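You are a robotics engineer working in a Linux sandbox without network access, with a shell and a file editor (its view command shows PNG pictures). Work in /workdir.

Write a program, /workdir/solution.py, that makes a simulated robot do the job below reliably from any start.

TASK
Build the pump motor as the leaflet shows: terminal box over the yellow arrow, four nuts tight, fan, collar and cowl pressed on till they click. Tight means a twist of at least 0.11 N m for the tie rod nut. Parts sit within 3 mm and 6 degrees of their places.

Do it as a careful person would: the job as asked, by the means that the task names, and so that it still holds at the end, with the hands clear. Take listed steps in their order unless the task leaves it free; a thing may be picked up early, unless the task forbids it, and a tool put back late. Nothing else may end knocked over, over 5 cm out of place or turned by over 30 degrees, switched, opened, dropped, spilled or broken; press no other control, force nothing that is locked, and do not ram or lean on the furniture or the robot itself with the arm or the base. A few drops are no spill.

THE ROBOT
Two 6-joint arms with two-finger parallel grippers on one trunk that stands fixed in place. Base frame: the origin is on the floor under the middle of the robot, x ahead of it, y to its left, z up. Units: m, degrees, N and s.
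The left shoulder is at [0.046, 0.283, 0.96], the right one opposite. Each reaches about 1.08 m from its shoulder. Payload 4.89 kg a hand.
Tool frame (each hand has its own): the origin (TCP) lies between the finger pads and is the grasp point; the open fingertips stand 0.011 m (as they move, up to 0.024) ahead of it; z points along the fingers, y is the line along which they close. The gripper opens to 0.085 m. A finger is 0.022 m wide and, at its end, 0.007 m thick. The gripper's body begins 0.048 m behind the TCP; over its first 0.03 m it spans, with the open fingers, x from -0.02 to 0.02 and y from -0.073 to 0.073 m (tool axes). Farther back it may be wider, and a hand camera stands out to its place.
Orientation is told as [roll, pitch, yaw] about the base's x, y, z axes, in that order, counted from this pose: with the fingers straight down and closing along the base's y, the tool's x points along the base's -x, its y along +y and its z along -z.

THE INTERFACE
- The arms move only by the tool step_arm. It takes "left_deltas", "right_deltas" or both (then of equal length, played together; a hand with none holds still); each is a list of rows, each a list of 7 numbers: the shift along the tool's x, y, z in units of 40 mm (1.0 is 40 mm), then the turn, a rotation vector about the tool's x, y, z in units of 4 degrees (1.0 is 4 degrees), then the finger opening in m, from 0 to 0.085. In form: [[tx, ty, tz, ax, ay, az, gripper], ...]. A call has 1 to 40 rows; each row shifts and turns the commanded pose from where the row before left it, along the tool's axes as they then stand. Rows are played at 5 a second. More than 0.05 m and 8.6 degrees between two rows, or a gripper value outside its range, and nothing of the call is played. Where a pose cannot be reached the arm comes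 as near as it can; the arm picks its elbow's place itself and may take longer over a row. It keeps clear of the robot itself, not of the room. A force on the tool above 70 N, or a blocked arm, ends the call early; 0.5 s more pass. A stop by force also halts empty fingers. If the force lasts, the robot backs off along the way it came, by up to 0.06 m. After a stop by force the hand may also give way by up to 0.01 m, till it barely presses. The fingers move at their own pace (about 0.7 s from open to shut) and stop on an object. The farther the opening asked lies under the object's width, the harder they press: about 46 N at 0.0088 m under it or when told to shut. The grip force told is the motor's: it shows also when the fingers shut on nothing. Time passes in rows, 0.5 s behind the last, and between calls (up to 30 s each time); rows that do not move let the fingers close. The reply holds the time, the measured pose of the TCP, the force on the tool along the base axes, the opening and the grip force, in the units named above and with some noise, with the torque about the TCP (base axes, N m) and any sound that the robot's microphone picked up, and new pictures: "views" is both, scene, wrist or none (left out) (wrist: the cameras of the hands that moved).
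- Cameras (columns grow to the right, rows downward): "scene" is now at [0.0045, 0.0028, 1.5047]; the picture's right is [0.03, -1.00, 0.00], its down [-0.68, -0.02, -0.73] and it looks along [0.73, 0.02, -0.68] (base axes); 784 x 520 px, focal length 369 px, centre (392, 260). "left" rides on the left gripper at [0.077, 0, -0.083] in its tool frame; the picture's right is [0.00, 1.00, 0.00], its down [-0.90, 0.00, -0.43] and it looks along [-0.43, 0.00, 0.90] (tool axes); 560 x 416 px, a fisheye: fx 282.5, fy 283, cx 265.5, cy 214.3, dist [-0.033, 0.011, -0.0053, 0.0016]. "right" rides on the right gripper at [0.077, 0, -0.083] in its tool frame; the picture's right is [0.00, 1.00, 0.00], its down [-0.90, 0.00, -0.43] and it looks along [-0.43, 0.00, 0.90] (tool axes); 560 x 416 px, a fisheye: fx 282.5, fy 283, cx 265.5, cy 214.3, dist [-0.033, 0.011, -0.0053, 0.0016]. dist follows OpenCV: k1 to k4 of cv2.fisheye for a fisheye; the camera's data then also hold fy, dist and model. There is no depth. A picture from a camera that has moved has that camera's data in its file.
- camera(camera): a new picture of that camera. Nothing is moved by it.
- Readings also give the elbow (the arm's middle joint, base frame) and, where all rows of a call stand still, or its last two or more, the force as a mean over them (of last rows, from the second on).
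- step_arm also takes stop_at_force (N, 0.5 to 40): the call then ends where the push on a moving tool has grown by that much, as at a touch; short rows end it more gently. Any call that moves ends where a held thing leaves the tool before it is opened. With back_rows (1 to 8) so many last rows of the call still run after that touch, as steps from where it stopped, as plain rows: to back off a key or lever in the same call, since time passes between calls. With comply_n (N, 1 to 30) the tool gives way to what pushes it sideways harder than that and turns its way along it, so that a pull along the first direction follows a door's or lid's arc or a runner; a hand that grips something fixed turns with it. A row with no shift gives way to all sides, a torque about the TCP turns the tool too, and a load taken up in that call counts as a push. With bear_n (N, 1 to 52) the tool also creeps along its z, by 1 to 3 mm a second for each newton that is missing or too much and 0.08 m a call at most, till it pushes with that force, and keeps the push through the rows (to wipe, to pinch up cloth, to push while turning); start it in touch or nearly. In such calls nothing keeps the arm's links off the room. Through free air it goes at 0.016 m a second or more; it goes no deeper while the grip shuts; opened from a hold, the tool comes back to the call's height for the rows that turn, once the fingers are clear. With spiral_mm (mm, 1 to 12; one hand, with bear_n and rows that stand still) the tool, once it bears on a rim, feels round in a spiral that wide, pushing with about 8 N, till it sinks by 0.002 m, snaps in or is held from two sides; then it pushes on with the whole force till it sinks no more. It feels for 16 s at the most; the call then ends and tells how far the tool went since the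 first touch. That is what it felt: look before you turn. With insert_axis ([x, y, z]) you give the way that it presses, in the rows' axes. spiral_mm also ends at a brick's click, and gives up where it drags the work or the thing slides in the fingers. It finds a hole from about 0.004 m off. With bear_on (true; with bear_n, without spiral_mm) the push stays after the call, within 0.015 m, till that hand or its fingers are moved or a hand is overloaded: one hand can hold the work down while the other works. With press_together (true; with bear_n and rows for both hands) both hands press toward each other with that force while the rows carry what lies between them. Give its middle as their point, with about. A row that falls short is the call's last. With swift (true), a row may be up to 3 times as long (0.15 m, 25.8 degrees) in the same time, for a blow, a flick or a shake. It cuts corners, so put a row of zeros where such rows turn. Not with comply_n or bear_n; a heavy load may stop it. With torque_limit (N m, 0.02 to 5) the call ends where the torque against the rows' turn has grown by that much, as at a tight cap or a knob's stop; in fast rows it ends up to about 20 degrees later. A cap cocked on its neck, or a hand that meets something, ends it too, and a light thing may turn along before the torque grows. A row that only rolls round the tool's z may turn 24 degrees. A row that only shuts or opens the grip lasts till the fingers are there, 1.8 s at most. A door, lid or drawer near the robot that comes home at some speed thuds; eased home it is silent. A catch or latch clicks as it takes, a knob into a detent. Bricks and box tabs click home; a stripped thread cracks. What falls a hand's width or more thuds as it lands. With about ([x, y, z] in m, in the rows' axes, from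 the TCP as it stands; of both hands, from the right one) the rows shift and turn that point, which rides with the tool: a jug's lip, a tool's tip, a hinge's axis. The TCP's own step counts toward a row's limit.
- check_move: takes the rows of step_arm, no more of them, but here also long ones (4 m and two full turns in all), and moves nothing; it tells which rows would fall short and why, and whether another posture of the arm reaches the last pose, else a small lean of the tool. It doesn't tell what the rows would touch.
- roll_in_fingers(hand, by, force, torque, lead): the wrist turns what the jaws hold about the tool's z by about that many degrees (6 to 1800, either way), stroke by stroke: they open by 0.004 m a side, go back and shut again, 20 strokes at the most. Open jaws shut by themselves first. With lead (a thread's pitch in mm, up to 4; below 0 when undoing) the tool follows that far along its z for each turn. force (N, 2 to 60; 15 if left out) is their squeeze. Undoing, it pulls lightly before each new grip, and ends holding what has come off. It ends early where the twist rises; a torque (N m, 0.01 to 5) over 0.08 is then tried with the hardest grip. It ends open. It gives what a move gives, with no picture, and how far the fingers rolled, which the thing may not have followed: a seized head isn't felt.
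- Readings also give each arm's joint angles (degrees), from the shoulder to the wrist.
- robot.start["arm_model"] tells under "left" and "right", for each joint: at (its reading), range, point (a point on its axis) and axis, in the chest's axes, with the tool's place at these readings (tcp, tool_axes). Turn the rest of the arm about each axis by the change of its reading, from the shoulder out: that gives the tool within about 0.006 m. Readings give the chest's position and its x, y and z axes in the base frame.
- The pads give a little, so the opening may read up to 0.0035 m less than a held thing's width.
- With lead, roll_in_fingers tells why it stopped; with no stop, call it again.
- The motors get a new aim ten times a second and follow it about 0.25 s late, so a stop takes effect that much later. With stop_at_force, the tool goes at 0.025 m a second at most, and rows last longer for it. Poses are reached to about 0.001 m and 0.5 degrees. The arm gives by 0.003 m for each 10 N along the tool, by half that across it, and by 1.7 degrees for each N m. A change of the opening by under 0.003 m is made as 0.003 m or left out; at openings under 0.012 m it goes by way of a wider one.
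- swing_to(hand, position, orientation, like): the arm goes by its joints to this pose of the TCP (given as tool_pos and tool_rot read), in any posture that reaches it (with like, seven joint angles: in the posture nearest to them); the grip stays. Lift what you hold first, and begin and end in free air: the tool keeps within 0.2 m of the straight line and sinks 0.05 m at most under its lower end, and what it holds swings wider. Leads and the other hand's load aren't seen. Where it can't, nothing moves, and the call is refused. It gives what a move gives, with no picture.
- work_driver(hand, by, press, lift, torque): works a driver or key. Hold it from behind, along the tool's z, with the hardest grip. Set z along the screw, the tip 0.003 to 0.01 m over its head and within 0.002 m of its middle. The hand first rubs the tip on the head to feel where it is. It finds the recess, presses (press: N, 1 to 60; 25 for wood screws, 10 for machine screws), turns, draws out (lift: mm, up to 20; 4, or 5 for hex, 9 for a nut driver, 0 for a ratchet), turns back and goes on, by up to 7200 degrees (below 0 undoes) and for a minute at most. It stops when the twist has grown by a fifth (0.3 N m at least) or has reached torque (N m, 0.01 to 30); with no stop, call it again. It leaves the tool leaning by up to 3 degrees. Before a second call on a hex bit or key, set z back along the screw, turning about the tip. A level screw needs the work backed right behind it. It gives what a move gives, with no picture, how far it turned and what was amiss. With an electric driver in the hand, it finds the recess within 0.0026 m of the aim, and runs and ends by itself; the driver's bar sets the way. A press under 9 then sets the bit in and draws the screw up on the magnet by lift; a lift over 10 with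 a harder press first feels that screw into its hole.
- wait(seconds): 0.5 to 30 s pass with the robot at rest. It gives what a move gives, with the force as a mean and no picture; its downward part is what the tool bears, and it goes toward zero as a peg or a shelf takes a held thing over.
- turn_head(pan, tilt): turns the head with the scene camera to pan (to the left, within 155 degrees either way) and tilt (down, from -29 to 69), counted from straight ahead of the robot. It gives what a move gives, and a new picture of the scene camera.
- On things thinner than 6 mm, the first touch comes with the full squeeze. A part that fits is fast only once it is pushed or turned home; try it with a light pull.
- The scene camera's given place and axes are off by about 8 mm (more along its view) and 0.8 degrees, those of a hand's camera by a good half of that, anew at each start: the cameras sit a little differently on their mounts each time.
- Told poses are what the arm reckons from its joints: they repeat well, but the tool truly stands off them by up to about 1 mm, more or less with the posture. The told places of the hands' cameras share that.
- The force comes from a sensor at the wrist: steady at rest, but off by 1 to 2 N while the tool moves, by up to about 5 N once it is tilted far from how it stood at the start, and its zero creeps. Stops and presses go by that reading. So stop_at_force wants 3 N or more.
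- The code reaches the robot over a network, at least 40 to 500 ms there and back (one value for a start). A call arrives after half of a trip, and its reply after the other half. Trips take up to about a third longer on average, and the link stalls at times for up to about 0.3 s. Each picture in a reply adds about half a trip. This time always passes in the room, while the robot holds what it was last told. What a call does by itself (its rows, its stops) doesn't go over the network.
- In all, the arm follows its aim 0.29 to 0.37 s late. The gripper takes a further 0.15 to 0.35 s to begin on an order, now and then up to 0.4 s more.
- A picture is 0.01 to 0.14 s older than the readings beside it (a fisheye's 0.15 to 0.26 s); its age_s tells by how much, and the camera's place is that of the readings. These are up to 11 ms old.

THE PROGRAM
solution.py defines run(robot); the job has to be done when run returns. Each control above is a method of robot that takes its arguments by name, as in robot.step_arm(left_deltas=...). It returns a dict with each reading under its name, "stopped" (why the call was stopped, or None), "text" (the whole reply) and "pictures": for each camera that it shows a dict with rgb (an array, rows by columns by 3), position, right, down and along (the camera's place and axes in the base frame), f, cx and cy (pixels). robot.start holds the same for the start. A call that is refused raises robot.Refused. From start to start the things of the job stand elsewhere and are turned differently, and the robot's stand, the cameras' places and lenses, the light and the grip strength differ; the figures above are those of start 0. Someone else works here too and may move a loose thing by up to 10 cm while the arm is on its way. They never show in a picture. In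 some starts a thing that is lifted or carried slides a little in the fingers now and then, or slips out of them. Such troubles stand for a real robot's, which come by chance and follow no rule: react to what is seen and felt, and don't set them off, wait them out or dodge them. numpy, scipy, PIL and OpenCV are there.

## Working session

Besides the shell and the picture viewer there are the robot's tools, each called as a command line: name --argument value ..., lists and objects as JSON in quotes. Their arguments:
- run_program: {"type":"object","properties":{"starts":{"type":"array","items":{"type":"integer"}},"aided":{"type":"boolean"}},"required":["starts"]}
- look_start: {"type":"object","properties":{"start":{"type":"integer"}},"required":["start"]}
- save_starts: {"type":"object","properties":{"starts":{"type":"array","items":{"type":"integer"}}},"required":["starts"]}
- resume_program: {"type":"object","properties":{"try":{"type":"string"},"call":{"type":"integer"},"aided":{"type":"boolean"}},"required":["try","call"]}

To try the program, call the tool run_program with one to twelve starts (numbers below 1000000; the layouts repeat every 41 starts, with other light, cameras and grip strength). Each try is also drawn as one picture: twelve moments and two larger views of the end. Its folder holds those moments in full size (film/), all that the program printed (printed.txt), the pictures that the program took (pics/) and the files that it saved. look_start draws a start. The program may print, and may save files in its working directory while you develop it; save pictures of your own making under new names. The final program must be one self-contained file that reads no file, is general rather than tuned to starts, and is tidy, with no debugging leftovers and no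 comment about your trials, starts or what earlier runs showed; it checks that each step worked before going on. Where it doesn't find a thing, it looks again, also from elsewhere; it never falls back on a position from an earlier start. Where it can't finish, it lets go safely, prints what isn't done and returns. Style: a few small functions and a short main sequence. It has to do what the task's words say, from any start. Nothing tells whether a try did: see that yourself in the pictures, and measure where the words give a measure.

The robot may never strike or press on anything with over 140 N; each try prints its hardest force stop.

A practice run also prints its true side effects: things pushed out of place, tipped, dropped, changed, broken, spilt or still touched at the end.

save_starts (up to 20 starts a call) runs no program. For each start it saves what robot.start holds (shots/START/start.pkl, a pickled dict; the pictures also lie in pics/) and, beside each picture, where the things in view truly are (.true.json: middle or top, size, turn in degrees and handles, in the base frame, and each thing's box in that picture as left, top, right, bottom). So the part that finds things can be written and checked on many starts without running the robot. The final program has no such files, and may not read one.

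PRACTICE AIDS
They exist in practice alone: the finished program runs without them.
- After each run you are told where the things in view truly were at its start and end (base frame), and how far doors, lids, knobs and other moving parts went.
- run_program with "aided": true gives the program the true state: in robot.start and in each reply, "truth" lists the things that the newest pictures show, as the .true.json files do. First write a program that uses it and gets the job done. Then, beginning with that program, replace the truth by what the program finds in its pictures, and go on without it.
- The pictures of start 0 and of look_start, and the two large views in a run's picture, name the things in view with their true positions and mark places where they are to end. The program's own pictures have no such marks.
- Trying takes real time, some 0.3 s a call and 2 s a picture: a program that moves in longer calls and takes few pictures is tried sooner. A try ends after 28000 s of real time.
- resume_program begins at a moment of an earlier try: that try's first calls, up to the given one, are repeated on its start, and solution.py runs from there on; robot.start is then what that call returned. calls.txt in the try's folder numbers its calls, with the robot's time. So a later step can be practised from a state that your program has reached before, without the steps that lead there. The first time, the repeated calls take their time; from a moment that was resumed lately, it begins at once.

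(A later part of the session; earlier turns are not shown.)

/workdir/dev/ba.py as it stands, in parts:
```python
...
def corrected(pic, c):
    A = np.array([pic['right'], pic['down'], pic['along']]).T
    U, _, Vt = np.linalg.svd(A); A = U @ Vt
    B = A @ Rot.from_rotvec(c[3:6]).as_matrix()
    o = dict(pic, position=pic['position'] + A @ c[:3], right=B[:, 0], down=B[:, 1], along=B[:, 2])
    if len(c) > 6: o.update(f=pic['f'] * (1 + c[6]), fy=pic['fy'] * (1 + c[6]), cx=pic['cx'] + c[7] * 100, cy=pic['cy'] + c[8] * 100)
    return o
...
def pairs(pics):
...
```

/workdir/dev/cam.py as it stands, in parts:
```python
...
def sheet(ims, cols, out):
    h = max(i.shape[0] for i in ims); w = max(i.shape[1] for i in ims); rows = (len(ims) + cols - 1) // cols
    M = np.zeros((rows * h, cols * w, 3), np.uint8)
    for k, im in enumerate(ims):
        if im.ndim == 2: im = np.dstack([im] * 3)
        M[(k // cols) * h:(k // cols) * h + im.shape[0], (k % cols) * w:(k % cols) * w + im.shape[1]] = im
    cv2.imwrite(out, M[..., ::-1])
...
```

run_program --starts '[0,1,2,3,4,8,12,16,20,25,31,37]' --aided true

```text
start 0: the program ran to its end; ended at 156 s after 114 calls; force stops 0; side effects: none; picture: runs/029_start0/film.png
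truly, at the start (base frame, m): wave washer middle [0.73, 0.37, 0.755], turned -90.0 degrees; orange-sealed bearing middle [0.672, 0.224, 0.745], turned -96.0 degrees; orange-sealed bearing middle [0.671, 0.288, 0.745], turned -119.0 degrees; motor rotor middle [0.87, 0.24, 0.825], turned -90.0 degrees; upright stator housing middle [0.864, -0.203, 0.778], turned -109.0 degrees; rear end shield middle [0.828, 0.364, 0.749], turned -100.0 degrees; cooling fan middle [0.889, -0.355, 0.751], turned -91.0 degrees; fan collar middle [0.672, -0.32, 0.744], turned -84.0 degrees; fan cowl middle [1.017, -0.279, 0.765], turned -93.0 degrees; nut driver middle [0.664, -0.013, 0.755], turned -94.0 degrees
truly, at the end (base frame, m): wave washer middle [0.73, 0.37, 0.755], turned -90.0 degrees; orange-sealed bearing middle [0.672, 0.224, 0.745], turned -96.0 degrees; orange-sealed bearing middle [0.671, 0.288, 0.745], turned -119.0 degrees; motor rotor middle [0.87, 0.24, 0.825], turned -90.0 degrees; upright stator housing middle [0.864, -0.203, 0.778], turned -109.0 degrees; rear end shield middle [0.828, 0.364, 0.749], turned -100.0 degrees; tie rod nut middle [0.719, -0.113, 0.745], turned -115.0 degrees; tie rod nut middle [0.722, -0.154, 0.745], turned -70.0 degrees; cooling fan middle [0.889, -0.355, 0.751], turned -91.0 degrees; fan collar middle [0.672, -0.32, 0.744], turned -84.0 degrees; fan cowl middle [1.017, -0.279, 0.765], turned -93.0 degrees
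{'wave washer': 1, 'orange-sealed bearing': 2, 'motor rotor': 1, 'upright stator housing': 1, 'rear end shield': 1, 'tie rod nut': 4, 'cooling fan': 1, 'fan collar': 1, 'fan cowl': 1, 'nut driver': 1, 'leaflet': 1}

start 1: the program ran to its end; ended at 148 s after 114 calls; force stops 0; side effects: none; picture: runs/029_start1/film.png
truly, at the start (base frame, m): wave washer middle [0.73, 0.37, 0.755], turned -90.0 degrees; orange-sealed bearing middle [0.687, 0.216, 0.745], turned -61.0 degrees; orange-sealed bearing middle [0.688, 0.308, 0.745], turned -60.0 degrees; motor rotor middle [0.87, 0.24, 0.825], turned -90.0 degrees; upright stator housing middle [0.842, -0.106, 0.778], turned -106.0 degrees; rear end shield middle [0.825, 0.356, 0.749], turned -114.0 degrees; tie rod nut middle [0.624, -0.232, 0.745], turned -30.0 degrees; cooling fan middle [0.89, -0.354, 0.751], turned -83.0 degrees; fan collar middle [0.666, -0.28, 0.744], turned -86.0 degrees; fan cowl middle [1.016, -0.303, 0.765], turned -107.0 degrees; nut driver middle [0.676, 0.064, 0.755], turned -64.0 degrees
truly, at the end (base frame, m): wave washer middle [0.73, 0.37, 0.755], turned -90.0 degrees; orange-sealed bearing middle [0.687, 0.216, 0.745], turned -61.0 degrees; orange-sealed bearing middle [0.688, 0.308, 0.745], turned -60.0 degrees; motor rotor middle [0.87, 0.24, 0.825], turned -90.0 degrees; upright stator housing middle [0.842, -0.106, 0.778], turned -106.0 degrees; rear end shield middle [0.825, 0.356, 0.749], turned -114.0 degrees; tie rod nut middle [0.737, -0.096, 0.745], turned -115.0 degrees; tie rod nut middle [0.667, -0.104, 0.745], turned -43.0 degrees; tie rod nut middle [0.624, -0.232, 0.745], turned -30.0 degrees; cooling fan middle [0.89,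 -0.354, 0.751], turned -83.0 degrees; fan collar middle [0.666, -0.28, 0.744], turned -86.0 degrees; fan cowl middle [1.016, -0.303, 0.765], turned -107.0 degrees; nut driver middle [0.676, 0.064, 0.755], turned -64.0 degrees
{'wave washer': 1, 'orange-sealed bearing': 2, 'motor rotor': 1, 'upright stator housing': 1, 'rear end shield': 1, 'tie rod nut': 4, 'cooling fan': 1, 'fan collar': 1, 'fan cowl': 1, 'nut driver': 1, 'leaflet': 1}

start 2: the program ran to its end; ended at 144 s after 114 calls; force stops 0; side effects: none; picture: runs/029_start2/film.png
truly, at the start (base frame, m): wave washer middle [0.73, 0.37, 0.755], turned -90.0 degrees; orange-sealed bearing middle [0.675, 0.215, 0.745], turned -110.0 degrees; orange-sealed bearing middle [0.769, 0.287, 0.745], turned -70.0 degrees; motor rotor middle [0.87, 0.24, 0.825], turned -90.0 degrees; upright stator housing middle [0.966, -0.149, 0.778], turned -64.0 degrees; rear end shield middle [0.957, 0.348, 0.749], turned -99.0 degrees; tie rod nut middle [0.675, -0.08, 0.745], turned -107.0 degrees; tie rod nut middle [0.75, -0.153, 0.745], turned -59.0 degrees; cooling fan middle [0.818, -0.258, 0.751], turned -101.0 degrees; fan collar middle [0.627, -0.226, 0.744], turned -87.0 degrees; fan cowl middle [1.042, -0.313, 0.765], turned -72.0 degrees; nut driver middle [0.703, 0.062, 0.755], turned -71.0 degrees
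truly, at the end (base frame, m): wave washer middle [0.73, 0.37, 0.755], turned -90.0 degrees; orange-sealed bearing middle [0.675, 0.215, 0.745], turned -110.0 degrees; orange-sealed bearing middle [0.769, 0.287, 0.745], turned -70.0 degrees; motor rotor middle [0.87, 0.24, 0.825], turned -90.0 degrees; upright stator housing middle [0.966, -0.149, 0.778], turned -64.0 degrees; rear end shield middle [0.957, 0.348, 0.749], turned -99.0 degrees; tie rod nut middle [0.675, -0.08, 0.745], turned -107.0 degrees; tie rod nut middle [0.731, -0.091, 0.745], turned -60.0 degrees; tie rod nut middle [0.793, -0.139, 0.745], turned -96.0 degrees; tie rod nut middle [0.75, -0.153, 0.745], turned -59.0 degrees; cooling fan middle [0.818, -0.258, 0.751], turned -101.0 degrees; fan collar middle [0.627, -0.226, 0.744], turned -87.0 degrees; fan cowl middle [1.042, -0.313, 0.765], turned -72.0 degrees; nut driver middle [0.703, 0.062, 0.755], turned -71.0 degrees
{'wave washer': 1, 'orange-sealed bearing': 2, 'motor rotor': 1, 'upright stator housing': 1, 'rear end shield': 1, 'tie rod nut': 4, 'cooling fan': 1, 'fan collar': 1, 'fan cowl': 1, 'nut driver': 1, 'leaflet': 1}

start 3: the program ran to its end; ended at 133 s after 114 calls; force stops 0; side effects: none; picture: runs/029_start3/film.png
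truly, at the start (base frame, m): wave washer middle [0.73, 0.37, 0.755], turned -90.0 degrees; orange-sealed bearing middle [0.781, 0.16, 0.745], turned -58.0 degrees; orange-sealed bearing middle [0.648, 0.227, 0.745], turned -55.0 degrees; motor rotor middle [0.87, 0.24, 0.825], turned -90.0 degrees; upright stator housing middle [0.859, -0.109, 0.778], turned -78.0 degrees; rear end shield middle [0.913, 0.416, 0.749], turned -56.0 degrees; cooling fan middle [0.839, -0.241, 0.751], turned -112.0 degrees; fan collar middle [0.783, -0.333, 0.744], turned -77.0 degrees; fan cowl middle [1.007, -0.291, 0.765], turned -105.0 degrees; nut driver middle [0.639, 0.048, 0.755], turned -85.0 degrees
truly, at the end (base frame, m): wave washer middle [0.73, 0.37, 0.755], turned -90.0 degrees; orange-sealed bearing middle [0.781, 0.16, 0.745], turned -58.0 degrees; orange-sealed bearing middle [0.648, 0.227, 0.745], turned -55.0 degrees; motor rotor middle [0.87, 0.24, 0.825], turned -90.0 degrees; upright stator housing middle [0.859, -0.109, 0.778], turned -78.0 degrees; rear end shield middle [0.913, 0.416, 0.749], turned -56.0 degrees; tie rod nut middle [0.762, -0.042, 0.745], turned -61.0 degrees; tie rod nut middle [0.763, -0.086, 0.745], turned -109.0 degrees; tie rod nut middle [0.636, -0.132, 0.745], turned -28.0 degrees; cooling fan middle [0.872, -0.324, 0.751], turned -112.0 degrees; fan collar middle [0.783, -0.333, 0.744], turned -77.0 degrees; fan cowl middle [1.007, -0.291, 0.765], turned -105.0 degrees; nut driver middle [0.639, 0.048, 0.755], turned -85.0 degrees
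{'wave washer': 1, 'orange-sealed bearing': 2, 'motor rotor': 1, 'upright stator housing': 1, 'rear end shield': 1, 'tie rod nut': 4, 'cooling fan': 1, 'fan collar': 1, 'fan cowl': 1, 'nut driver': 1, 'leaflet': 1}

start 4: the program ran to its end; ended at 153 s after 114 calls; force stops 0; side effects: none; picture: runs/029_start4/film.png
truly, at the start (base frame, m): wave washer middle [0.73, 0.37, 0.755], turned -90.0 degrees; orange-sealed bearing middle [0.774, 0.199, 0.745], turned -105.0 degrees; orange-sealed bearing middle [0.707, 0.281, 0.745], turned -126.0 degrees; motor rotor middle [0.87, 0.24, 0.825], turned -90.0 degrees; upright stator housing middle [0.985, -0.134, 0.778], turned -114.0 degrees; rear end shield middle [0.954, 0.351, 0.749], turned -52.0 degrees; cooling fan middle [0.859, -0.358, 0.751], turned -84.0 degrees; fan collar middle [0.782, -0.313, 0.744], turned -85.0 degrees; fan cowl middle [1.005, -0.335, 0.765], turned -111.0 degrees; nut driver middle [0.669, 0.072, 0.755], turned -95.0 degrees
truly, at the end (base frame, m): wave washer middle [0.73, 0.37, 0.755], turned -90.0 degrees; orange-sealed bearing middle [0.774, 0.199, 0.745], turned -105.0 degrees; orange-sealed bearing middle [0.707, 0.281, 0.745], turned -126.0 degrees; motor rotor middle [0.87, 0.24, 0.825], turned -90.0 degrees; upright stator housing middle [0.985, -0.134, 0.778], turned -114.0 degrees; rear end shield middle [0.954, 0.351, 0.749], turned -52.0 degrees; tie rod nut middle [0.785, -0.079, 0.745], turned -53.0 degrees; tie rod nut middle [0.77, -0.046, 0.745], turned -51.0 degrees; tie rod nut middle [0.742, -0.108, 0.745], turned -63.0 degrees; cooling fan middle [0.859, -0.358, 0.751], turned -84.0 degrees; fan collar middle [0.782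, -0.313, 0.744], turned -85.0 degrees; fan cowl middle [1.005, -0.335, 0.765], turned -111.0 degrees; nut driver middle [0.669, 0.072, 0.755], turned -95.0 degrees
{'wave washer': 1, 'orange-sealed bearing': 2, 'motor rotor': 1, 'upright stator housing': 1, 'rear end shield': 1, 'tie rod nut': 4, 'cooling fan': 1, 'fan collar': 1, 'fan cowl': 1, 'nut driver': 1, 'leaflet': 1}

start 8: the program ran to its end; ended at 122 s after 114 calls; force stops 0; side effects: none; picture: runs/029_start8/film.png
truly, at the start (base frame, m): wave washer middle [0.73, 0.37, 0.755], turned -90.0 degrees; orange-sealed bearing middle [0.741, 0.211, 0.745], turned -100.0 degrees; orange-sealed bearing middle [0.76, 0.303, 0.745], turned -97.0 degrees; motor rotor middle [0.87, 0.24, 0.825], turned -90.0 degrees; upright stator housing middle [0.931, -0.125, 0.778], turned -66.0 degrees; rear end shield middle [0.855, 0.395, 0.749], turned -78.0 degrees; tie rod nut middle [0.689, -0.123, 0.745], turned -122.0 degrees; tie rod nut middle [0.731, -0.127, 0.745], turned -94.0 degrees; tie rod nut middle [0.715, -0.171, 0.745], turned -89.0 degrees; tie rod nut middle [0.782, -0.108, 0.745], turned -62.0 degrees; cooling fan middle [0.852, -0.281, 0.751], turned -68.0 degrees; fan collar middle [0.731, -0.242, 0.744], turned -91.0 degrees; fan cowl middle [1.002, -0.269, 0.765], turned -88.0 degrees
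truly, at the end (base frame, m): wave washer middle [0.73, 0.37, 0.755], turned -90.0 degrees; orange-sealed bearing middle [0.741, 0.211, 0.745], turned -100.0 degrees; orange-sealed bearing middle [0.76, 0.303, 0.745], turned -97.0 degrees; motor rotor middle [0.87, 0.24, 0.825], turned -90.0 degrees; upright stator housing middle [0.931, -0.125, 0.778], turned -66.0 degrees; rear end shield middle [0.855, 0.395, 0.749], turned -78.0 degrees; tie rod nut middle [0.689, -0.123, 0.745], turned -122.0 degrees; tie rod nut middle [0.731, -0.127, 0.745], turned -94.0 degrees; tie rod nut middle [0.782, -0.108, 0.745], turned -62.0 degrees; cooling fan middle [0.878, -0.34, 0.751], turned -68.0 degrees; fan collar middle [0.731, -0.242, 0.744], turned -91.0 degrees; fan cowl middle [1.002, -0.269, 0.765], turned -88.0 degrees
{'wave washer': 1, 'orange-sealed bearing': 2, 'motor rotor': 1, 'upright stator housing': 1, 'rear end shield': 1, 'tie rod nut': 4, 'cooling fan': 1, 'fan collar': 1, 'fan cowl': 1, 'nut driver': 1, 'leaflet': 1}

start 12: the program ran to its end; ended at 134 s after 114 calls; force stops 0; side effects: none; picture: runs/029_start12/film.png
truly, at the start (base frame, m): wave washer middle [0.73, 0.37, 0.755], turned -90.0 degrees; orange-sealed bearing middle [0.692, 0.125, 0.745], turned -81.0 degrees; orange-sealed bearing middle [0.682, 0.295, 0.745], turned -115.0 degrees; motor rotor middle [0.87, 0.24, 0.825], turned -90.0 degrees; upright stator housing middle [0.858, -0.146, 0.778], turned -76.0 degrees; rear end shield middle [1.002, 0.411, 0.749], turned -68.0 degrees; tie rod nut middle [0.683, -0.142, 0.745], turned -41.0 degrees; cooling fan middle [0.855, -0.298, 0.751], turned -113.0 degrees; fan collar middle [0.624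, -0.198, 0.744], turned -127.0 degrees; fan cowl middle [1.017, -0.325, 0.765], turned -102.0 degrees; nut driver middle [0.629, 0.008, 0.755], turned -89.0 degrees
truly, at the end (base frame, m): wave washer middle [0.73, 0.37, 0.755], turned -90.0 degrees; orange-sealed bearing middle [0.692, 0.125, 0.745], turned -81.0 degrees; orange-sealed bearing middle [0.682, 0.295, 0.745], turned -115.0 degrees; motor rotor middle [0.87, 0.24, 0.825], turned -90.0 degrees; upright stator housing middle [0.858, -0.146, 0.778], turned -76.0 degrees; rear end shield middle [1.002, 0.411, 0.749], turned -68.0 degrees; tie rod nut middle [0.721, -0.019, 0.745], turned -77.0 degrees; tie rod nut middle [0.683, -0.142, 0.745], turned -41.0 degrees; tie rod nut middle [0.722, -0.078, 0.745], turned -33.0 degrees; tie rod nut middle [0.732, -0.115, 0.745], turned -20.0 degrees; cooling fan middle [0.855, -0.298, 0.751], turned -113.0 degrees; fan collar middle [0.624, -0.198, 0.744], turned -127.0 degrees; fan cowl middle [1.017, -0.325, 0.765], turned -102.0 degrees
{'wave washer': 1, 'orange-sealed bearing': 2, 'motor rotor': 1, 'upright stator housing': 1, 'rear end shield': 1, 'tie rod nut': 4, 'cooling fan': 1, 'fan collar': 1, 'fan cowl': 1, 'nut driver': 1, 'leaflet': 1}

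start 16: the program ran to its end; ended at 141 s after 114 calls; force stops 0; side effects: none; picture: runs/029_start16/film.png
truly, at the start (base frame, m): wave washer middle [0.73, 0.37, 0.755], turned -90.0 degrees; orange-sealed bearing middle [0.794, 0.138, 0.745], turned -84.0 degrees; orange-sealed bearing middle [0.689, 0.177, 0.745], turned -57.0 degrees; motor rotor middle [0.87, 0.24, 0.825], turned -90.0 degrees; upright stator housing middle [0.863, -0.111, 0.778], turned -92.0 degrees; rear end shield middle [0.938, 0.348, 0.749], turned -91.0 degrees; cooling fan middle [0.881, -0.361, 0.751], turned -87.0 degrees; fan collar middle [0.678, -0.328, 0.744], turned -88.0 degrees; fan cowl middle [1.007, -0.288, 0.765], turned -85.0 degrees
truly, at the end (base frame, m): wave washer middle [0.73, 0.37, 0.755], turned -90.0 degrees; orange-sealed bearing middle [0.794, 0.138, 0.745], turned -84.0 degrees; orange-sealed bearing middle [0.689, 0.177, 0.745], turned -57.0 degrees; motor rotor middle [0.87, 0.24, 0.825], turned -90.0 degrees; upright stator housing middle [0.863, -0.111, 0.778], turned -92.0 degrees; rear end shield middle [0.938, 0.348, 0.749], turned -91.0 degrees; tie rod nut middle [0.756, -0.023, 0.745], turned -124.0 degrees; tie rod nut middle [0.737, -0.108, 0.745], turned -62.0 degrees; cooling fan middle [0.881, -0.361, 0.751], turned -87.0 degrees; fan collar middle [0.678, -0.328, 0.744], turned -88.0 degrees; fan cowl middle [1.007, -0.288, 0.765], turned -85.0 degrees; nut driver middle [0.667, -0.035, 0.755], turned -77.0 degrees
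{'wave washer': 1, 'orange-sealed bearing': 2, 'motor rotor': 1, 'upright stator housing': 1, 'rear end shield': 1, 'tie rod nut': 4, 'cooling fan': 1, 'fan collar': 1, 'fan cowl': 1, 'nut driver': 1, 'leaflet': 1}

start 20: the program ran to its end; ended at 142 s after 114 calls; force stops 0; side effects: none; picture: runs/029_start20/film.png
truly, at the start (base frame, m): wave washer middle [0.73, 0.37, 0.755], turned -90.0 degrees; orange-sealed bearing middle [0.724, 0.195, 0.745], turned -81.0 degrees; orange-sealed bearing middle [0.817, 0.175, 0.745], turned -65.0 degrees; motor rotor middle [0.87, 0.24, 0.825], turned -90.0 degrees; upright stator housing middle [0.863, -0.108, 0.778], turned -113.0 degrees; rear end shield middle [0.959, 0.348, 0.749], turned -50.0 degrees; tie rod nut middle [0.609, -0.132, 0.745], turned -54.0 degrees; cooling fan middle [0.864, -0.312, 0.751], turned -129.0 degrees; fan collar middle [0.731, -0.274, 0.744], turned -96.0 degrees; fan cowl middle [1.025, -0.288, 0.765], turned -70.0 degrees
truly, at the end (base frame, m): wave washer middle [0.73, 0.37, 0.755], turned -90.0 degrees; orange-sealed bearing middle [0.724, 0.195, 0.745], turned -81.0 degrees; orange-sealed bearing middle [0.817, 0.175, 0.745], turned -65.0 degrees; motor rotor middle [0.87, 0.24, 0.825], turned -90.0 degrees; upright stator housing middle [0.863, -0.108, 0.778], turned -113.0 degrees; rear end shield middle [0.959, 0.348, 0.749], turned -50.0 degrees; tie rod nut middle [0.64, -0.052, 0.745], turned -126.0 degrees; tie rod nut middle [0.684, -0.085, 0.745], turned -62.0 degrees; tie rod nut middle [0.609, -0.132, 0.745], turned -54.0 degrees; tie rod nut middle [0.754, -0.16, 0.745], turned -25.0 degrees; cooling fan middle [0.864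, -0.312, 0.751], turned -129.0 degrees; fan collar middle [0.731, -0.274, 0.744], turned -96.0 degrees; fan cowl middle [1.025, -0.288, 0.765], turned -70.0 degrees; nut driver middle [0.649, 0.095, 0.755], turned -88.0 degrees
{'wave washer': 1, 'orange-sealed bearing': 2, 'motor rotor': 1, 'upright stator housing': 1, 'rear end shield': 1, 'tie rod nut': 4, 'cooling fan': 1, 'fan collar': 1, 'fan cowl': 1, 'nut driver': 1, 'leaflet': 1}

start 25: the program ran to its end; ended at 137 s after 114 calls; force stops 0; side effects: none; picture: runs/029_start25/film.png
truly, at the start (base frame, m): wave washer middle [0.73, 0.37, 0.755], turned -90.0 degrees; orange-sealed bearing middle [0.74, 0.147, 0.745], turned -92.0 degrees; orange-sealed bearing middle [0.667, 0.248, 0.745], turned -99.0 degrees; motor rotor middle [0.87, 0.24, 0.825], turned -90.0 degrees; upright stator housing middle [0.915, -0.09, 0.778], turned -117.0 degrees; rear end shield middle [0.923, 0.413, 0.749], turned -97.0 degrees; tie rod nut middle [0.74, -0.108, 0.745], turned -78.0 degrees; tie rod nut middle [0.742, -0.187, 0.745], turned -53.0 degrees; cooling fan middle [0.828, -0.243, 0.751], turned -116.0 degrees; fan collar middle [0.625, -0.237, 0.744], turned -126.0 degrees; fan cowl middle [1.038, -0.312, 0.765], turned -77.0 degrees; nut driver middle [0.663, -0.09, 0.755], turned -107.0 degrees
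truly, at the end (base frame, m): wave washer middle [0.73, 0.37, 0.755], turned -90.0 degrees; orange-sealed bearing middle [0.74, 0.147, 0.745], turned -92.0 degrees; orange-sealed bearing middle [0.667, 0.248, 0.745], turned -99.0 degrees; motor rotor middle [0.87, 0.24, 0.825], turned -90.0 degrees; upright stator housing middle [0.878, -0.157, 0.778], turned -116.0 degrees; rear end shield middle [0.923, 0.413, 0.749], turned -97.0 degrees; tie rod nut middle [0.74, -0.108, 0.745], turned -78.0 degrees; tie rod nut middle [0.742, -0.071, 0.745], turned -72.0 degrees; tie rod nut middle [0.809, -0.11, 0.745], turned -57.0 degrees; cooling fan middle [0.828, -0.243, 0.751], turned -116.0 degrees; fan collar middle [0.625, -0.237, 0.744], turned -126.0 degrees; fan cowl middle [1.038, -0.312, 0.765], turned -77.0 degrees; nut driver middle [0.663, -0.09, 0.755], turned -107.0 degrees
{'wave washer': 1, 'orange-sealed bearing': 2, 'motor rotor': 1, 'upright stator housing': 1, 'rear end shield': 1, 'tie rod nut': 4, 'cooling fan': 1, 'fan collar': 1, 'fan cowl': 1, 'nut driver': 1, 'leaflet': 1}

start 31: the program ran to its end; ended at 158 s after 114 calls; force stops 0; side effects: none; picture: runs/029_start31/film.png
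truly, at the start (base frame, m): wave washer middle [0.73, 0.37, 0.755], turned -90.0 degrees; orange-sealed bearing middle [0.785, 0.193, 0.745], turned -103.0 degrees; orange-sealed bearing middle [0.726, 0.308, 0.745], turned -90.0 degrees; motor rotor middle [0.87, 0.24, 0.825], turned -90.0 degrees; upright stator housing middle [0.955, -0.101, 0.778], turned -83.0 degrees; rear end shield middle [0.828, 0.404, 0.749], turned -104.0 degrees; cooling fan middle [0.85, -0.289, 0.751], turned -61.0 degrees; fan collar middle [0.696, -0.225, 0.744], turned -66.0 degrees; fan cowl middle [1.017, -0.282, 0.765], turned -107.0 degrees; nut driver middle [0.658, 0.025, 0.755], turned -81.0 degrees
truly, at the end (base frame, m): wave washer middle [0.73, 0.37, 0.755], turned -90.0 degrees; orange-sealed bearing middle [0.785, 0.193, 0.745], turned -103.0 degrees; orange-sealed bearing middle [0.726, 0.308, 0.745], turned -90.0 degrees; motor rotor middle [0.87, 0.24, 0.825], turned -90.0 degrees; upright stator housing middle [0.955, -0.101, 0.778], turned -83.0 degrees; rear end shield middle [0.828, 0.404, 0.749], turned -104.0 degrees; tie rod nut middle [0.772, -0.082, 0.745], turned -61.0 degrees; tie rod nut middle [0.811, -0.091, 0.745], turned -63.0 degrees; tie rod nut middle [0.744, -0.075, 0.745], turned -89.0 degrees; cooling fan middle [0.85, -0.289, 0.751], turned -61.0 degrees; fan collar middle [0.696, -0.225, 0.744], turned -66.0 degrees; fan cowl middle [1.017, -0.282, 0.765], turned -107.0 degrees
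{'wave washer': 1, 'orange-sealed bearing': 2, 'motor rotor': 1, 'upright stator housing': 1, 'rear end shield': 1, 'tie rod nut': 4, 'cooling fan': 1, 'fan collar': 1, 'fan cowl': 1, 'nut driver': 1, 'leaflet': 1}

start 37: the program ran to its end; ended at 128 s after 114 calls; force stops 1, the hardest at 156 N; side effects: none; picture: runs/029_start37/film.png
truly, at the start (base frame, m): wave washer middle [0.73, 0.37, 0.755], turned -90.0 degrees; orange-sealed bearing middle [0.787, 0.212, 0.745], turned -102.0 degrees; orange-sealed bearing middle [0.771, 0.301, 0.745], turned -114.0 degrees; motor rotor middle [0.87, 0.24, 0.825], turned -90.0 degrees; upright stator housing middle [0.941, -0.173, 0.778], turned -92.0 degrees; rear end shield middle [0.902, 0.425, 0.749], turned -105.0 degrees; tie rod nut middle [0.796, -0.173, 0.745], turned -111.0 degrees; tie rod nut middle [0.648, -0.13, 0.745], turned -82.0 degrees; tie rod nut middle [0.727, -0.13, 0.745], turned -74.0 degrees; cooling fan middle [0.839, -0.307, 0.751], turned -87.0 degrees; fan collar middle [0.623, -0.301, 0.744], turned -88.0 degrees; fan cowl middle [1.031, -0.311, 0.765], turned -122.0 degrees
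truly, at the end (base frame, m): wave washer middle [0.73, 0.37, 0.755], turned -90.0 degrees; orange-sealed bearing middle [0.787, 0.212, 0.745], turned -102.0 degrees; orange-sealed bearing middle [0.771, 0.301, 0.745], turned -114.0 degrees; motor rotor middle [0.87, 0.24, 0.825], turned -90.0 degrees; upright stator housing middle [0.941, -0.173, 0.778], turned -92.0 degrees; rear end shield middle [0.902, 0.425, 0.749], turned -105.0 degrees; tie rod nut middle [0.84, -0.069, 0.745], turned -77.0 degrees; tie rod nut middle [0.648, -0.13, 0.745], turned -82.0 degrees; tie rod nut middle [0.727, -0.13, 0.745], turned -74.0 degrees; cooling fan middle [0.839, -0.307, 0.751], turned -87.0 degrees; fan collar middle [0.623, -0.301, 0.744], turned -88.0 degrees; fan cowl middle [1.031, -0.311, 0.765], turned -122.0 degrees
  STOP stopped in row 3 (right hand): the force on the tool passed its limit at 156 N (the readings are from after the stop); the commanded pose is now the measured one
{'wave washer': 1, 'orange-sealed bearing': 2, 'motor rotor': 1, 'upright stator housing': 1, 'rear end shield': 1, 'tie rod nut': 4, 'cooling fan': 1, 'fan collar': 1, 'fan cowl': 1, 'nut driver': 1, 'leaflet': 1}
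```

```bash
cd /workdir; grep -n -i -B3 -A2 'stop\|force' runs/029_start37/calls.txt | cut -c1-200 | head -20; python - <<'E'
import pickle,sys,cv2,numpy as np
sys.path.insert(0,'dev')
from cam import *
log=pickle.load(open('runs/029_start37/log.pkl','rb'))
for i,l in enumerate(log[-5:]): print(l['tag'],l['p'],[t['centre'] for t in l['truth'] if 'rod nut' in t['name']])
sheet([l['pic']['rgb'][::-1,::-1] for l in log[-4:]],2,'/tmp/m.png')
E
```

```text
near fan collar [ 0.6146 -0.3005  0.7929] [[0.84, -0.069, 0.745], [0.648, -0.13, 0.745], [0.727, -0.13, 0.745]]
far tie rod nut [ 0.8092 -0.0687  0.865 ] [[0.84, -0.069, 0.745], [0.796, -0.173, 0.745], [0.648, -0.13, 0.745], [0.727, -0.13, 0.745]]
near tie rod nut [ 0.8125 -0.0689  0.852 ] [[0.84, -0.069, 0.745], [0.796, -0.173, 0.745], [0.648, -0.13, 0.745], [0.727, -0.13, 0.745]]
far tie rod nut [ 0.7962 -0.172   0.8691] [[0.84, -0.069, 0.745], [0.796, -0.173, 0.745], [0.648, -0.13, 0.745], [0.727, -0.13, 0.745]]
near tie rod nut [ 0.7957 -0.1732  0.7949] [[0.84, -0.069, 0.745], [0.796, -0.173, 0.745], [0.648, -0.13, 0.745], [0.727, -0.13, 0.745]]
```

View /tmp/m.png

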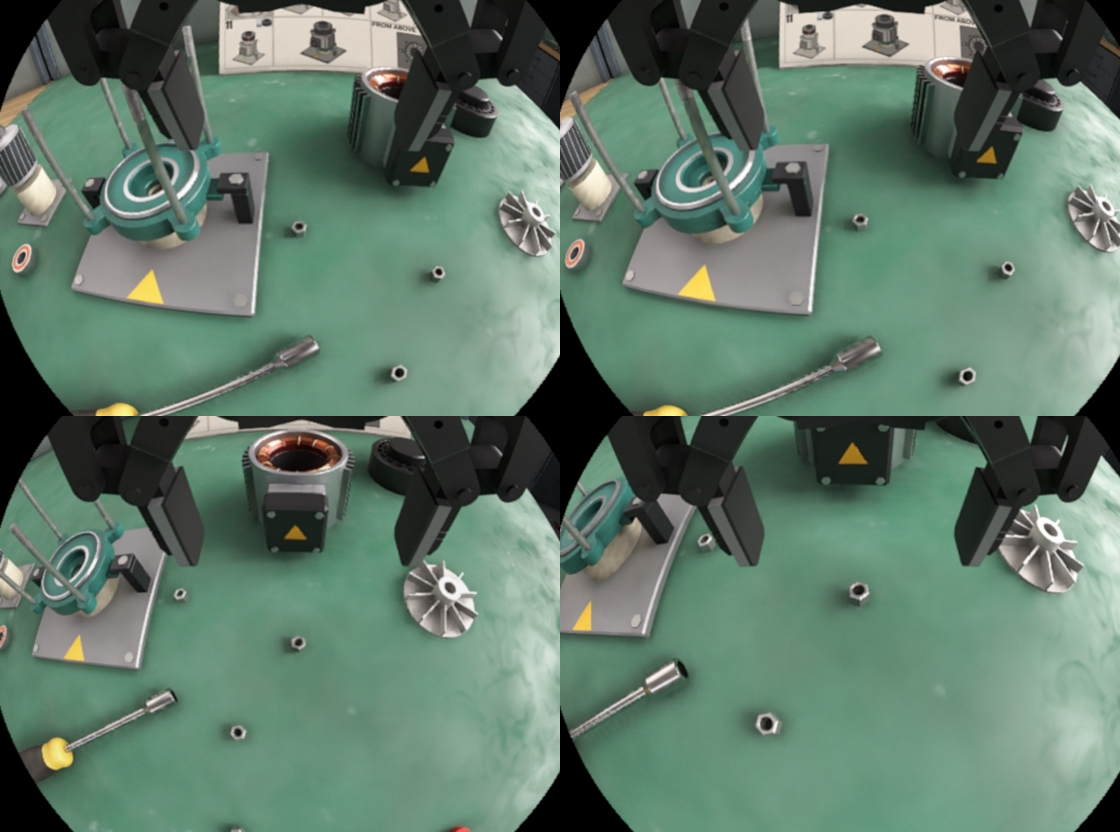

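```bash
cd /workdir; cat > dev/data.py <<'E'
import pickle, glob, sys, numpy as np
sys.path.insert(0,'/workdir/dev')
def logs(run='029'):
    return {int(d.split('start')[-1]): pickle.load(open(d+'/log.pkl','rb')) for d in sorted(glob.glob('/workdir/runs/%s_*'%run))}
E
python - <<'E'
import sys; sys.path.insert(0,'/workdir/dev')
from data import *; from cam import *
D=logs()
print([(i,l['tag']) for i,l in enumerate(D[4])])
sheet([cv2.resize(l['pic']['rgb'][::-1,::-1],None,fx=.7,fy=.7,interpolation=cv2.INTER_AREA) for l in D[20] if l['tag'] in ('survey','cal')],5,'/tmp/m.png')
E
```

```text
[(0, 'survey'), (1, 'survey'), (2, 'survey'), (3, 'survey'), (4, 'cal'), (5, 'cal'), (6, 'cal'), (7, 'cal'), (8, 'cal'), (9, 'cal'), (10, 'far motor rotor'), (11, 'near motor rotor'), (12, 'far rear end shield'), (13, 'near rear end shield'), (14, 'far wave washer'), (15, 'near wave washer'), (16, 'far orange-sealed bearing'), (17, 'near orange-sealed bearing'), (18, 'survey'), (19, 'survey'), (20, 'survey'), (21, 'survey'), (22, 'cal'), (23, 'cal'), (24, 'cal'), (25, 'cal'), (26, 'cal'), (27, 'cal'), (28, 'far upright stator housing'), (29, 'near upright stator housing'), (30, 'far fan cowl'), (31, 'near fan cowl'), (32, 'far cooling fan'), (33, 'near cooling fan'), (34, 'far fan collar'), (35, 'near fan collar'), (36, 'far tie rod nut'), (37, 'near tie rod nut'), (38, 'far tie rod nut'), (39, 'near tie rod nut')]
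```

View /tmp/m.png

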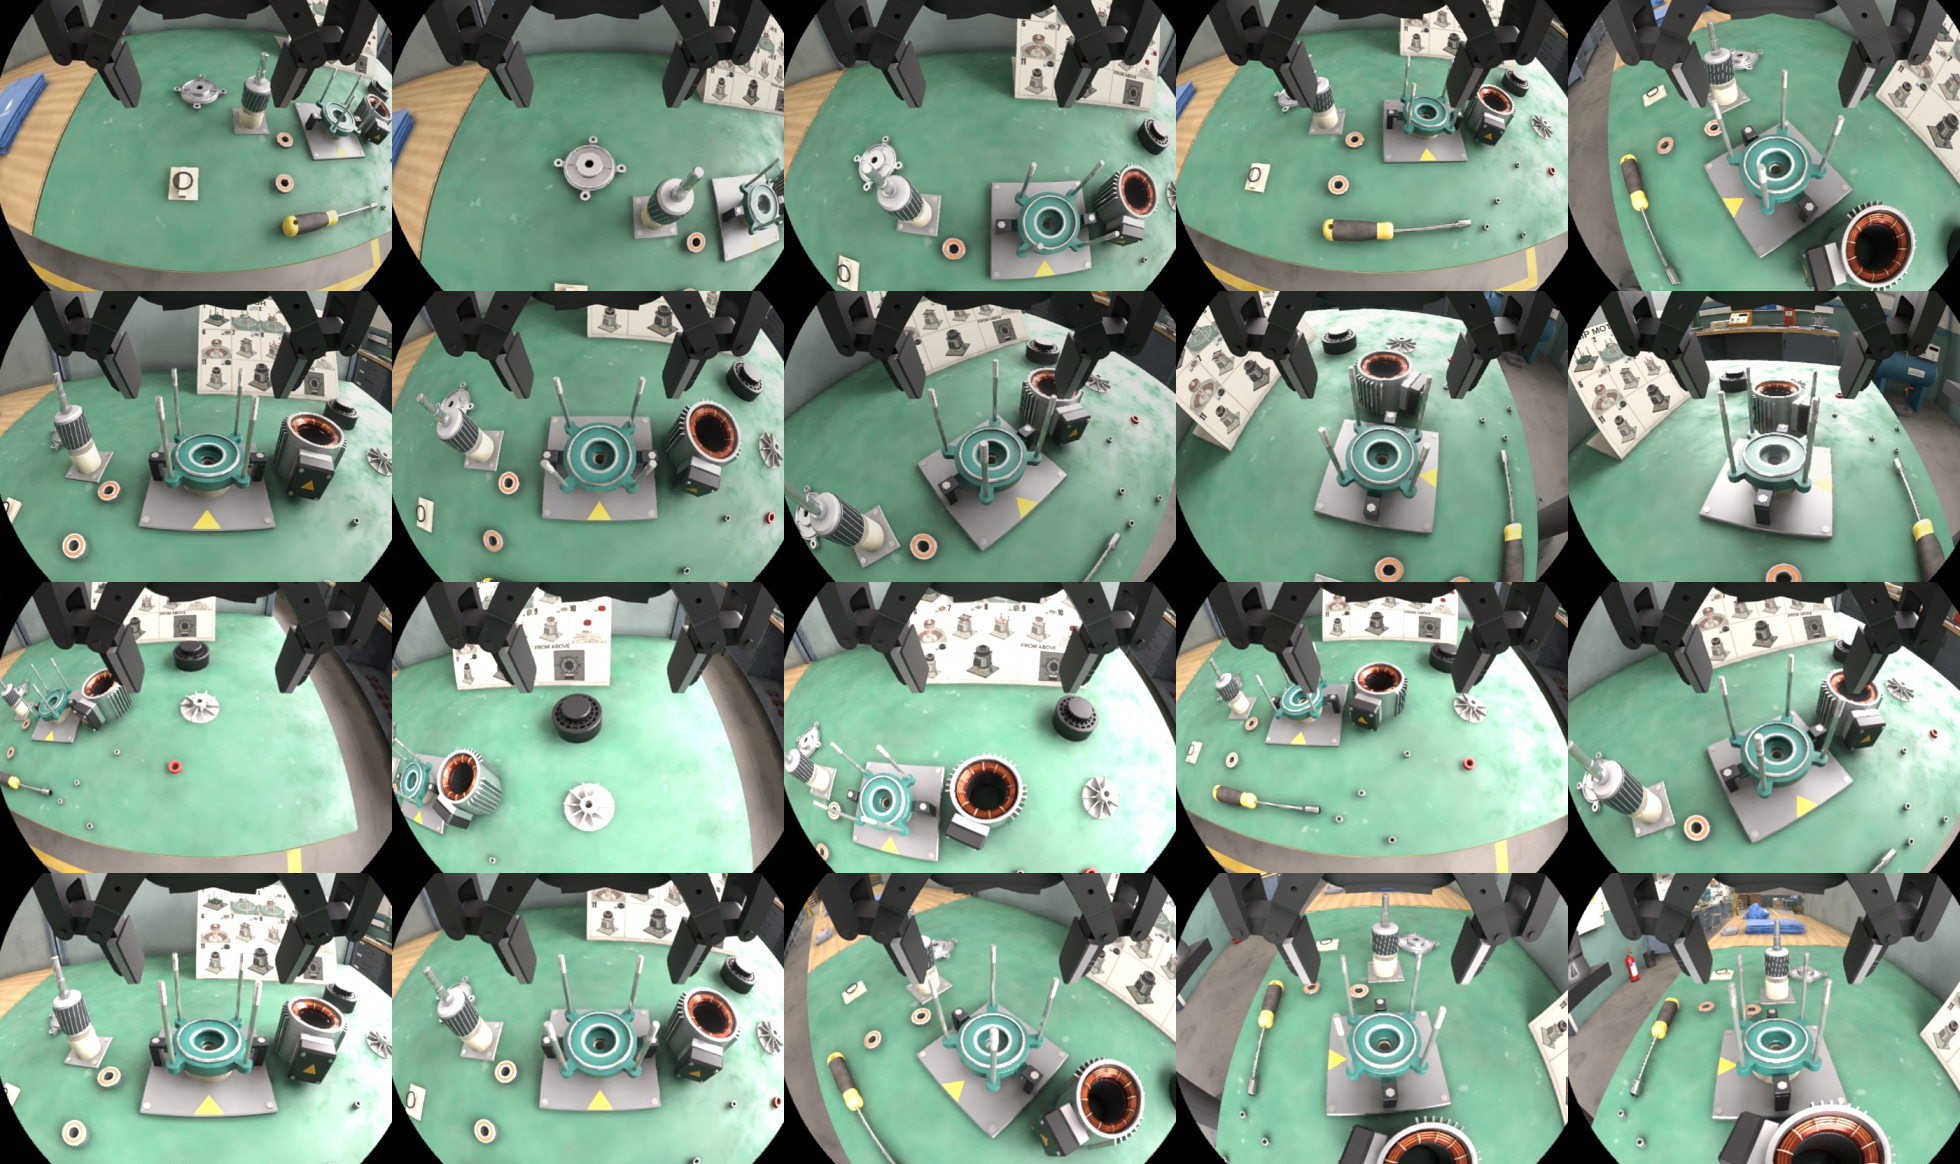

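```bash
cd /workdir; cat > /tmp/t.py <<'E'
import sys; sys.path.insert(0,'/workdir/dev')
from data import *; from ba import *
D=logs(); out={}
p=D[0][0]['pic']; print({k:v for k,v in p.items() if k!='rgb'})
for s,log in D.items():
    for side in ('left','right'):
        pics=[l['pic'] for l in log if l['side']==side and l['tag'] in ('survey','cal')]; P=pairs(pics)
        def f(c):
            q=[corrected(p,c) for p in pics]
            return np.concatenate([epi(q[i],q[j],u,v)[0] for i,j,u,v in P])
        c=np.zeros(6)
        for sc in (3,1,.4): r=least_squares(f,c,loss='cauchy',f_scale=sc,x_scale=0.005); c=r.x
        print(s,side,sum(len(p[2]) for p in P),np.round(c[:3]*1000,2),np.round(np.degrees(c[3:6]),2),round(np.median(np.abs(r.fun)),2),np.round(np.sqrt(np.diag(np.linalg.inv(r.jac.T@r.jac)))*400,2))
        out[s,side]=c
pickle.dump(out,open('dev/cal_sift.pkl','wb'))
E
time python /tmp/t.py
```

```text
{'position': array([0.6002, 0.3308, 1.0495]), 'right': array([0.0015, 1.    , 0.0027]), 'down': array([ 0.814 , -0.0029,  0.5808]), 'along': array([ 0.5808,  0.0013, -0.814 ]), 'f': 282.5, 'cx': 265.5, 'cy': 214.3, 'fy': 283.0, 'dist': array([-0.033 ,  0.011 , -0.0053,  0.0016]), 'model': 'fisheye', 'age_s': 0.211}
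0 left 794 [-0.06 -6.03 -2.29] [-0.09 -0.21 -0.26] 0.35 [0.22 0.36 0.37 0.68 0.58 0.47]
0 right 1098 [ 1.16 -2.24 -5.5 ] [-0.47 -0.29  0.18] 0.26 [0.19 0.38 0.41 0.55 0.56 0.36]
1 left 1037 [1.75 1.77 4.41] [-0.33 -0.15 -0.03] 0.3 [0.15 0.29 0.29 0.5  0.41 0.43]
1 right 1459 [-1.64 -0.65  1.01] [-0.01 -0.47  0.2 ] 0.28 [0.17 0.36 0.42 0.48 0.5  0.34]
12 left 872 [-1.98  0.23 -6.09] [-0.69  0.21  0.06] 0.38 [0.22 0.34 0.35 0.57 0.57 0.52]
12 right 1289 [-4.39 -0.57 -4.35] [ 0.39 -0.2   0.68] 0.3 [0.19 0.37 0.39 0.47 0.56 0.38]
16 left 838 [4.77 1.59 3.75] [-0.19 -0.26 -0.19] 0.38 [0.19 0.33 0.32 0.61 0.54 0.48]
16 right 878 [-0.82  0.18  0.02] [-0.01  0.13 -0.61] 0.37 [0.24 0.4  0.45 0.69 0.7  0.43]
2 left 1153 [-0.43 -0.6  -7.81] [-0.07  0.1  -0.36] 0.32 [0.18 0.27 0.27 0.47 0.44 0.44]
2 right 975 [-0.64  3.03 -5.55] [-0.29  0.05 -0.16] 0.26 [0.21 0.38 0.41 0.6  0.61 0.44]
20 left 1232 [-0.97 -0.44 -0.7 ] [ 0.1   0.4  -0.23] 0.28 [0.15 0.27 0.27 0.43 0.38 0.4 ]
20 right 1380 [2.68 1.29 1.39] [-0.15  0.1   0.13] 0.29 [0.19 0.34 0.37 0.47 0.52 0.36]
25 left 969 [-1.57 -2.8   9.  ] [0.04 0.04 0.38] 0.33 [0.17 0.3  0.3  0.53 0.46 0.47]
25 right 1411 [-1.41  2.16  5.09] [ 0.18  0.21 -0.28] 0.29 [0.17 0.33 0.37 0.48 0.48 0.35]
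3 left 1044 [-0.29  0.53 -2.21] [-0.11 -0.36  0.66] 0.33 [0.18 0.27 0.31 0.45 0.47 0.44]
3 right 1347 [ 1.35 -4.16 13.34] [-0.21 -0.24 -0.23] 0.27 [0.18 0.3  0.33 0.45 0.55 0.37]
31 left 1527 [-3.36  1.5   7.22] [ 0.05 -0.06 -0.41] 0.3 [0.17 0.23 0.26 0.35 0.4  0.39]
31 right 1602 [ 1.54 -0.97  1.24] [0.37 0.47 0.03] 0.28 [0.16 0.31 0.34 0.47 0.47 0.33]
37 left 1056 [1.03 4.47 0.22] [ 0.03  0.13 -0.27] 0.36 [0.17 0.29 0.31 0.51 0.44 0.45]
37 right 1424 [2.31 0.42 2.61] [-0.33  0.3   0.19] 0.26 [0.18 0.35 0.38 0.46 0.5  0.33]
4 left 1524 [-3.   -5.15  2.19] [ 0.1  -0.18 -0.16] 0.24 [0.13 0.22 0.23 0.35 0.34 0.34]
4 right 1189 [-2.27 -4.05  4.38] [-0.07  0.31 -0.01] 0.28 [0.17 0.35 0.38 0.53 0.53 0.41]
8 left 1163 [ 2.91 -2.01 -1.82] [-0.12 -0.29  0.22] 0.33 [0.15 0.26 0.29 0.46 0.43 0.42]
8 right 1437 [-4.1  -3.19 -2.87] [-0.12 -0.04  0.47] 0.34 [0.19 0.36 0.39 0.49 0.52 0.33]
real	0m39.070s
user	0m50.470s
sys	0m1.077s
```

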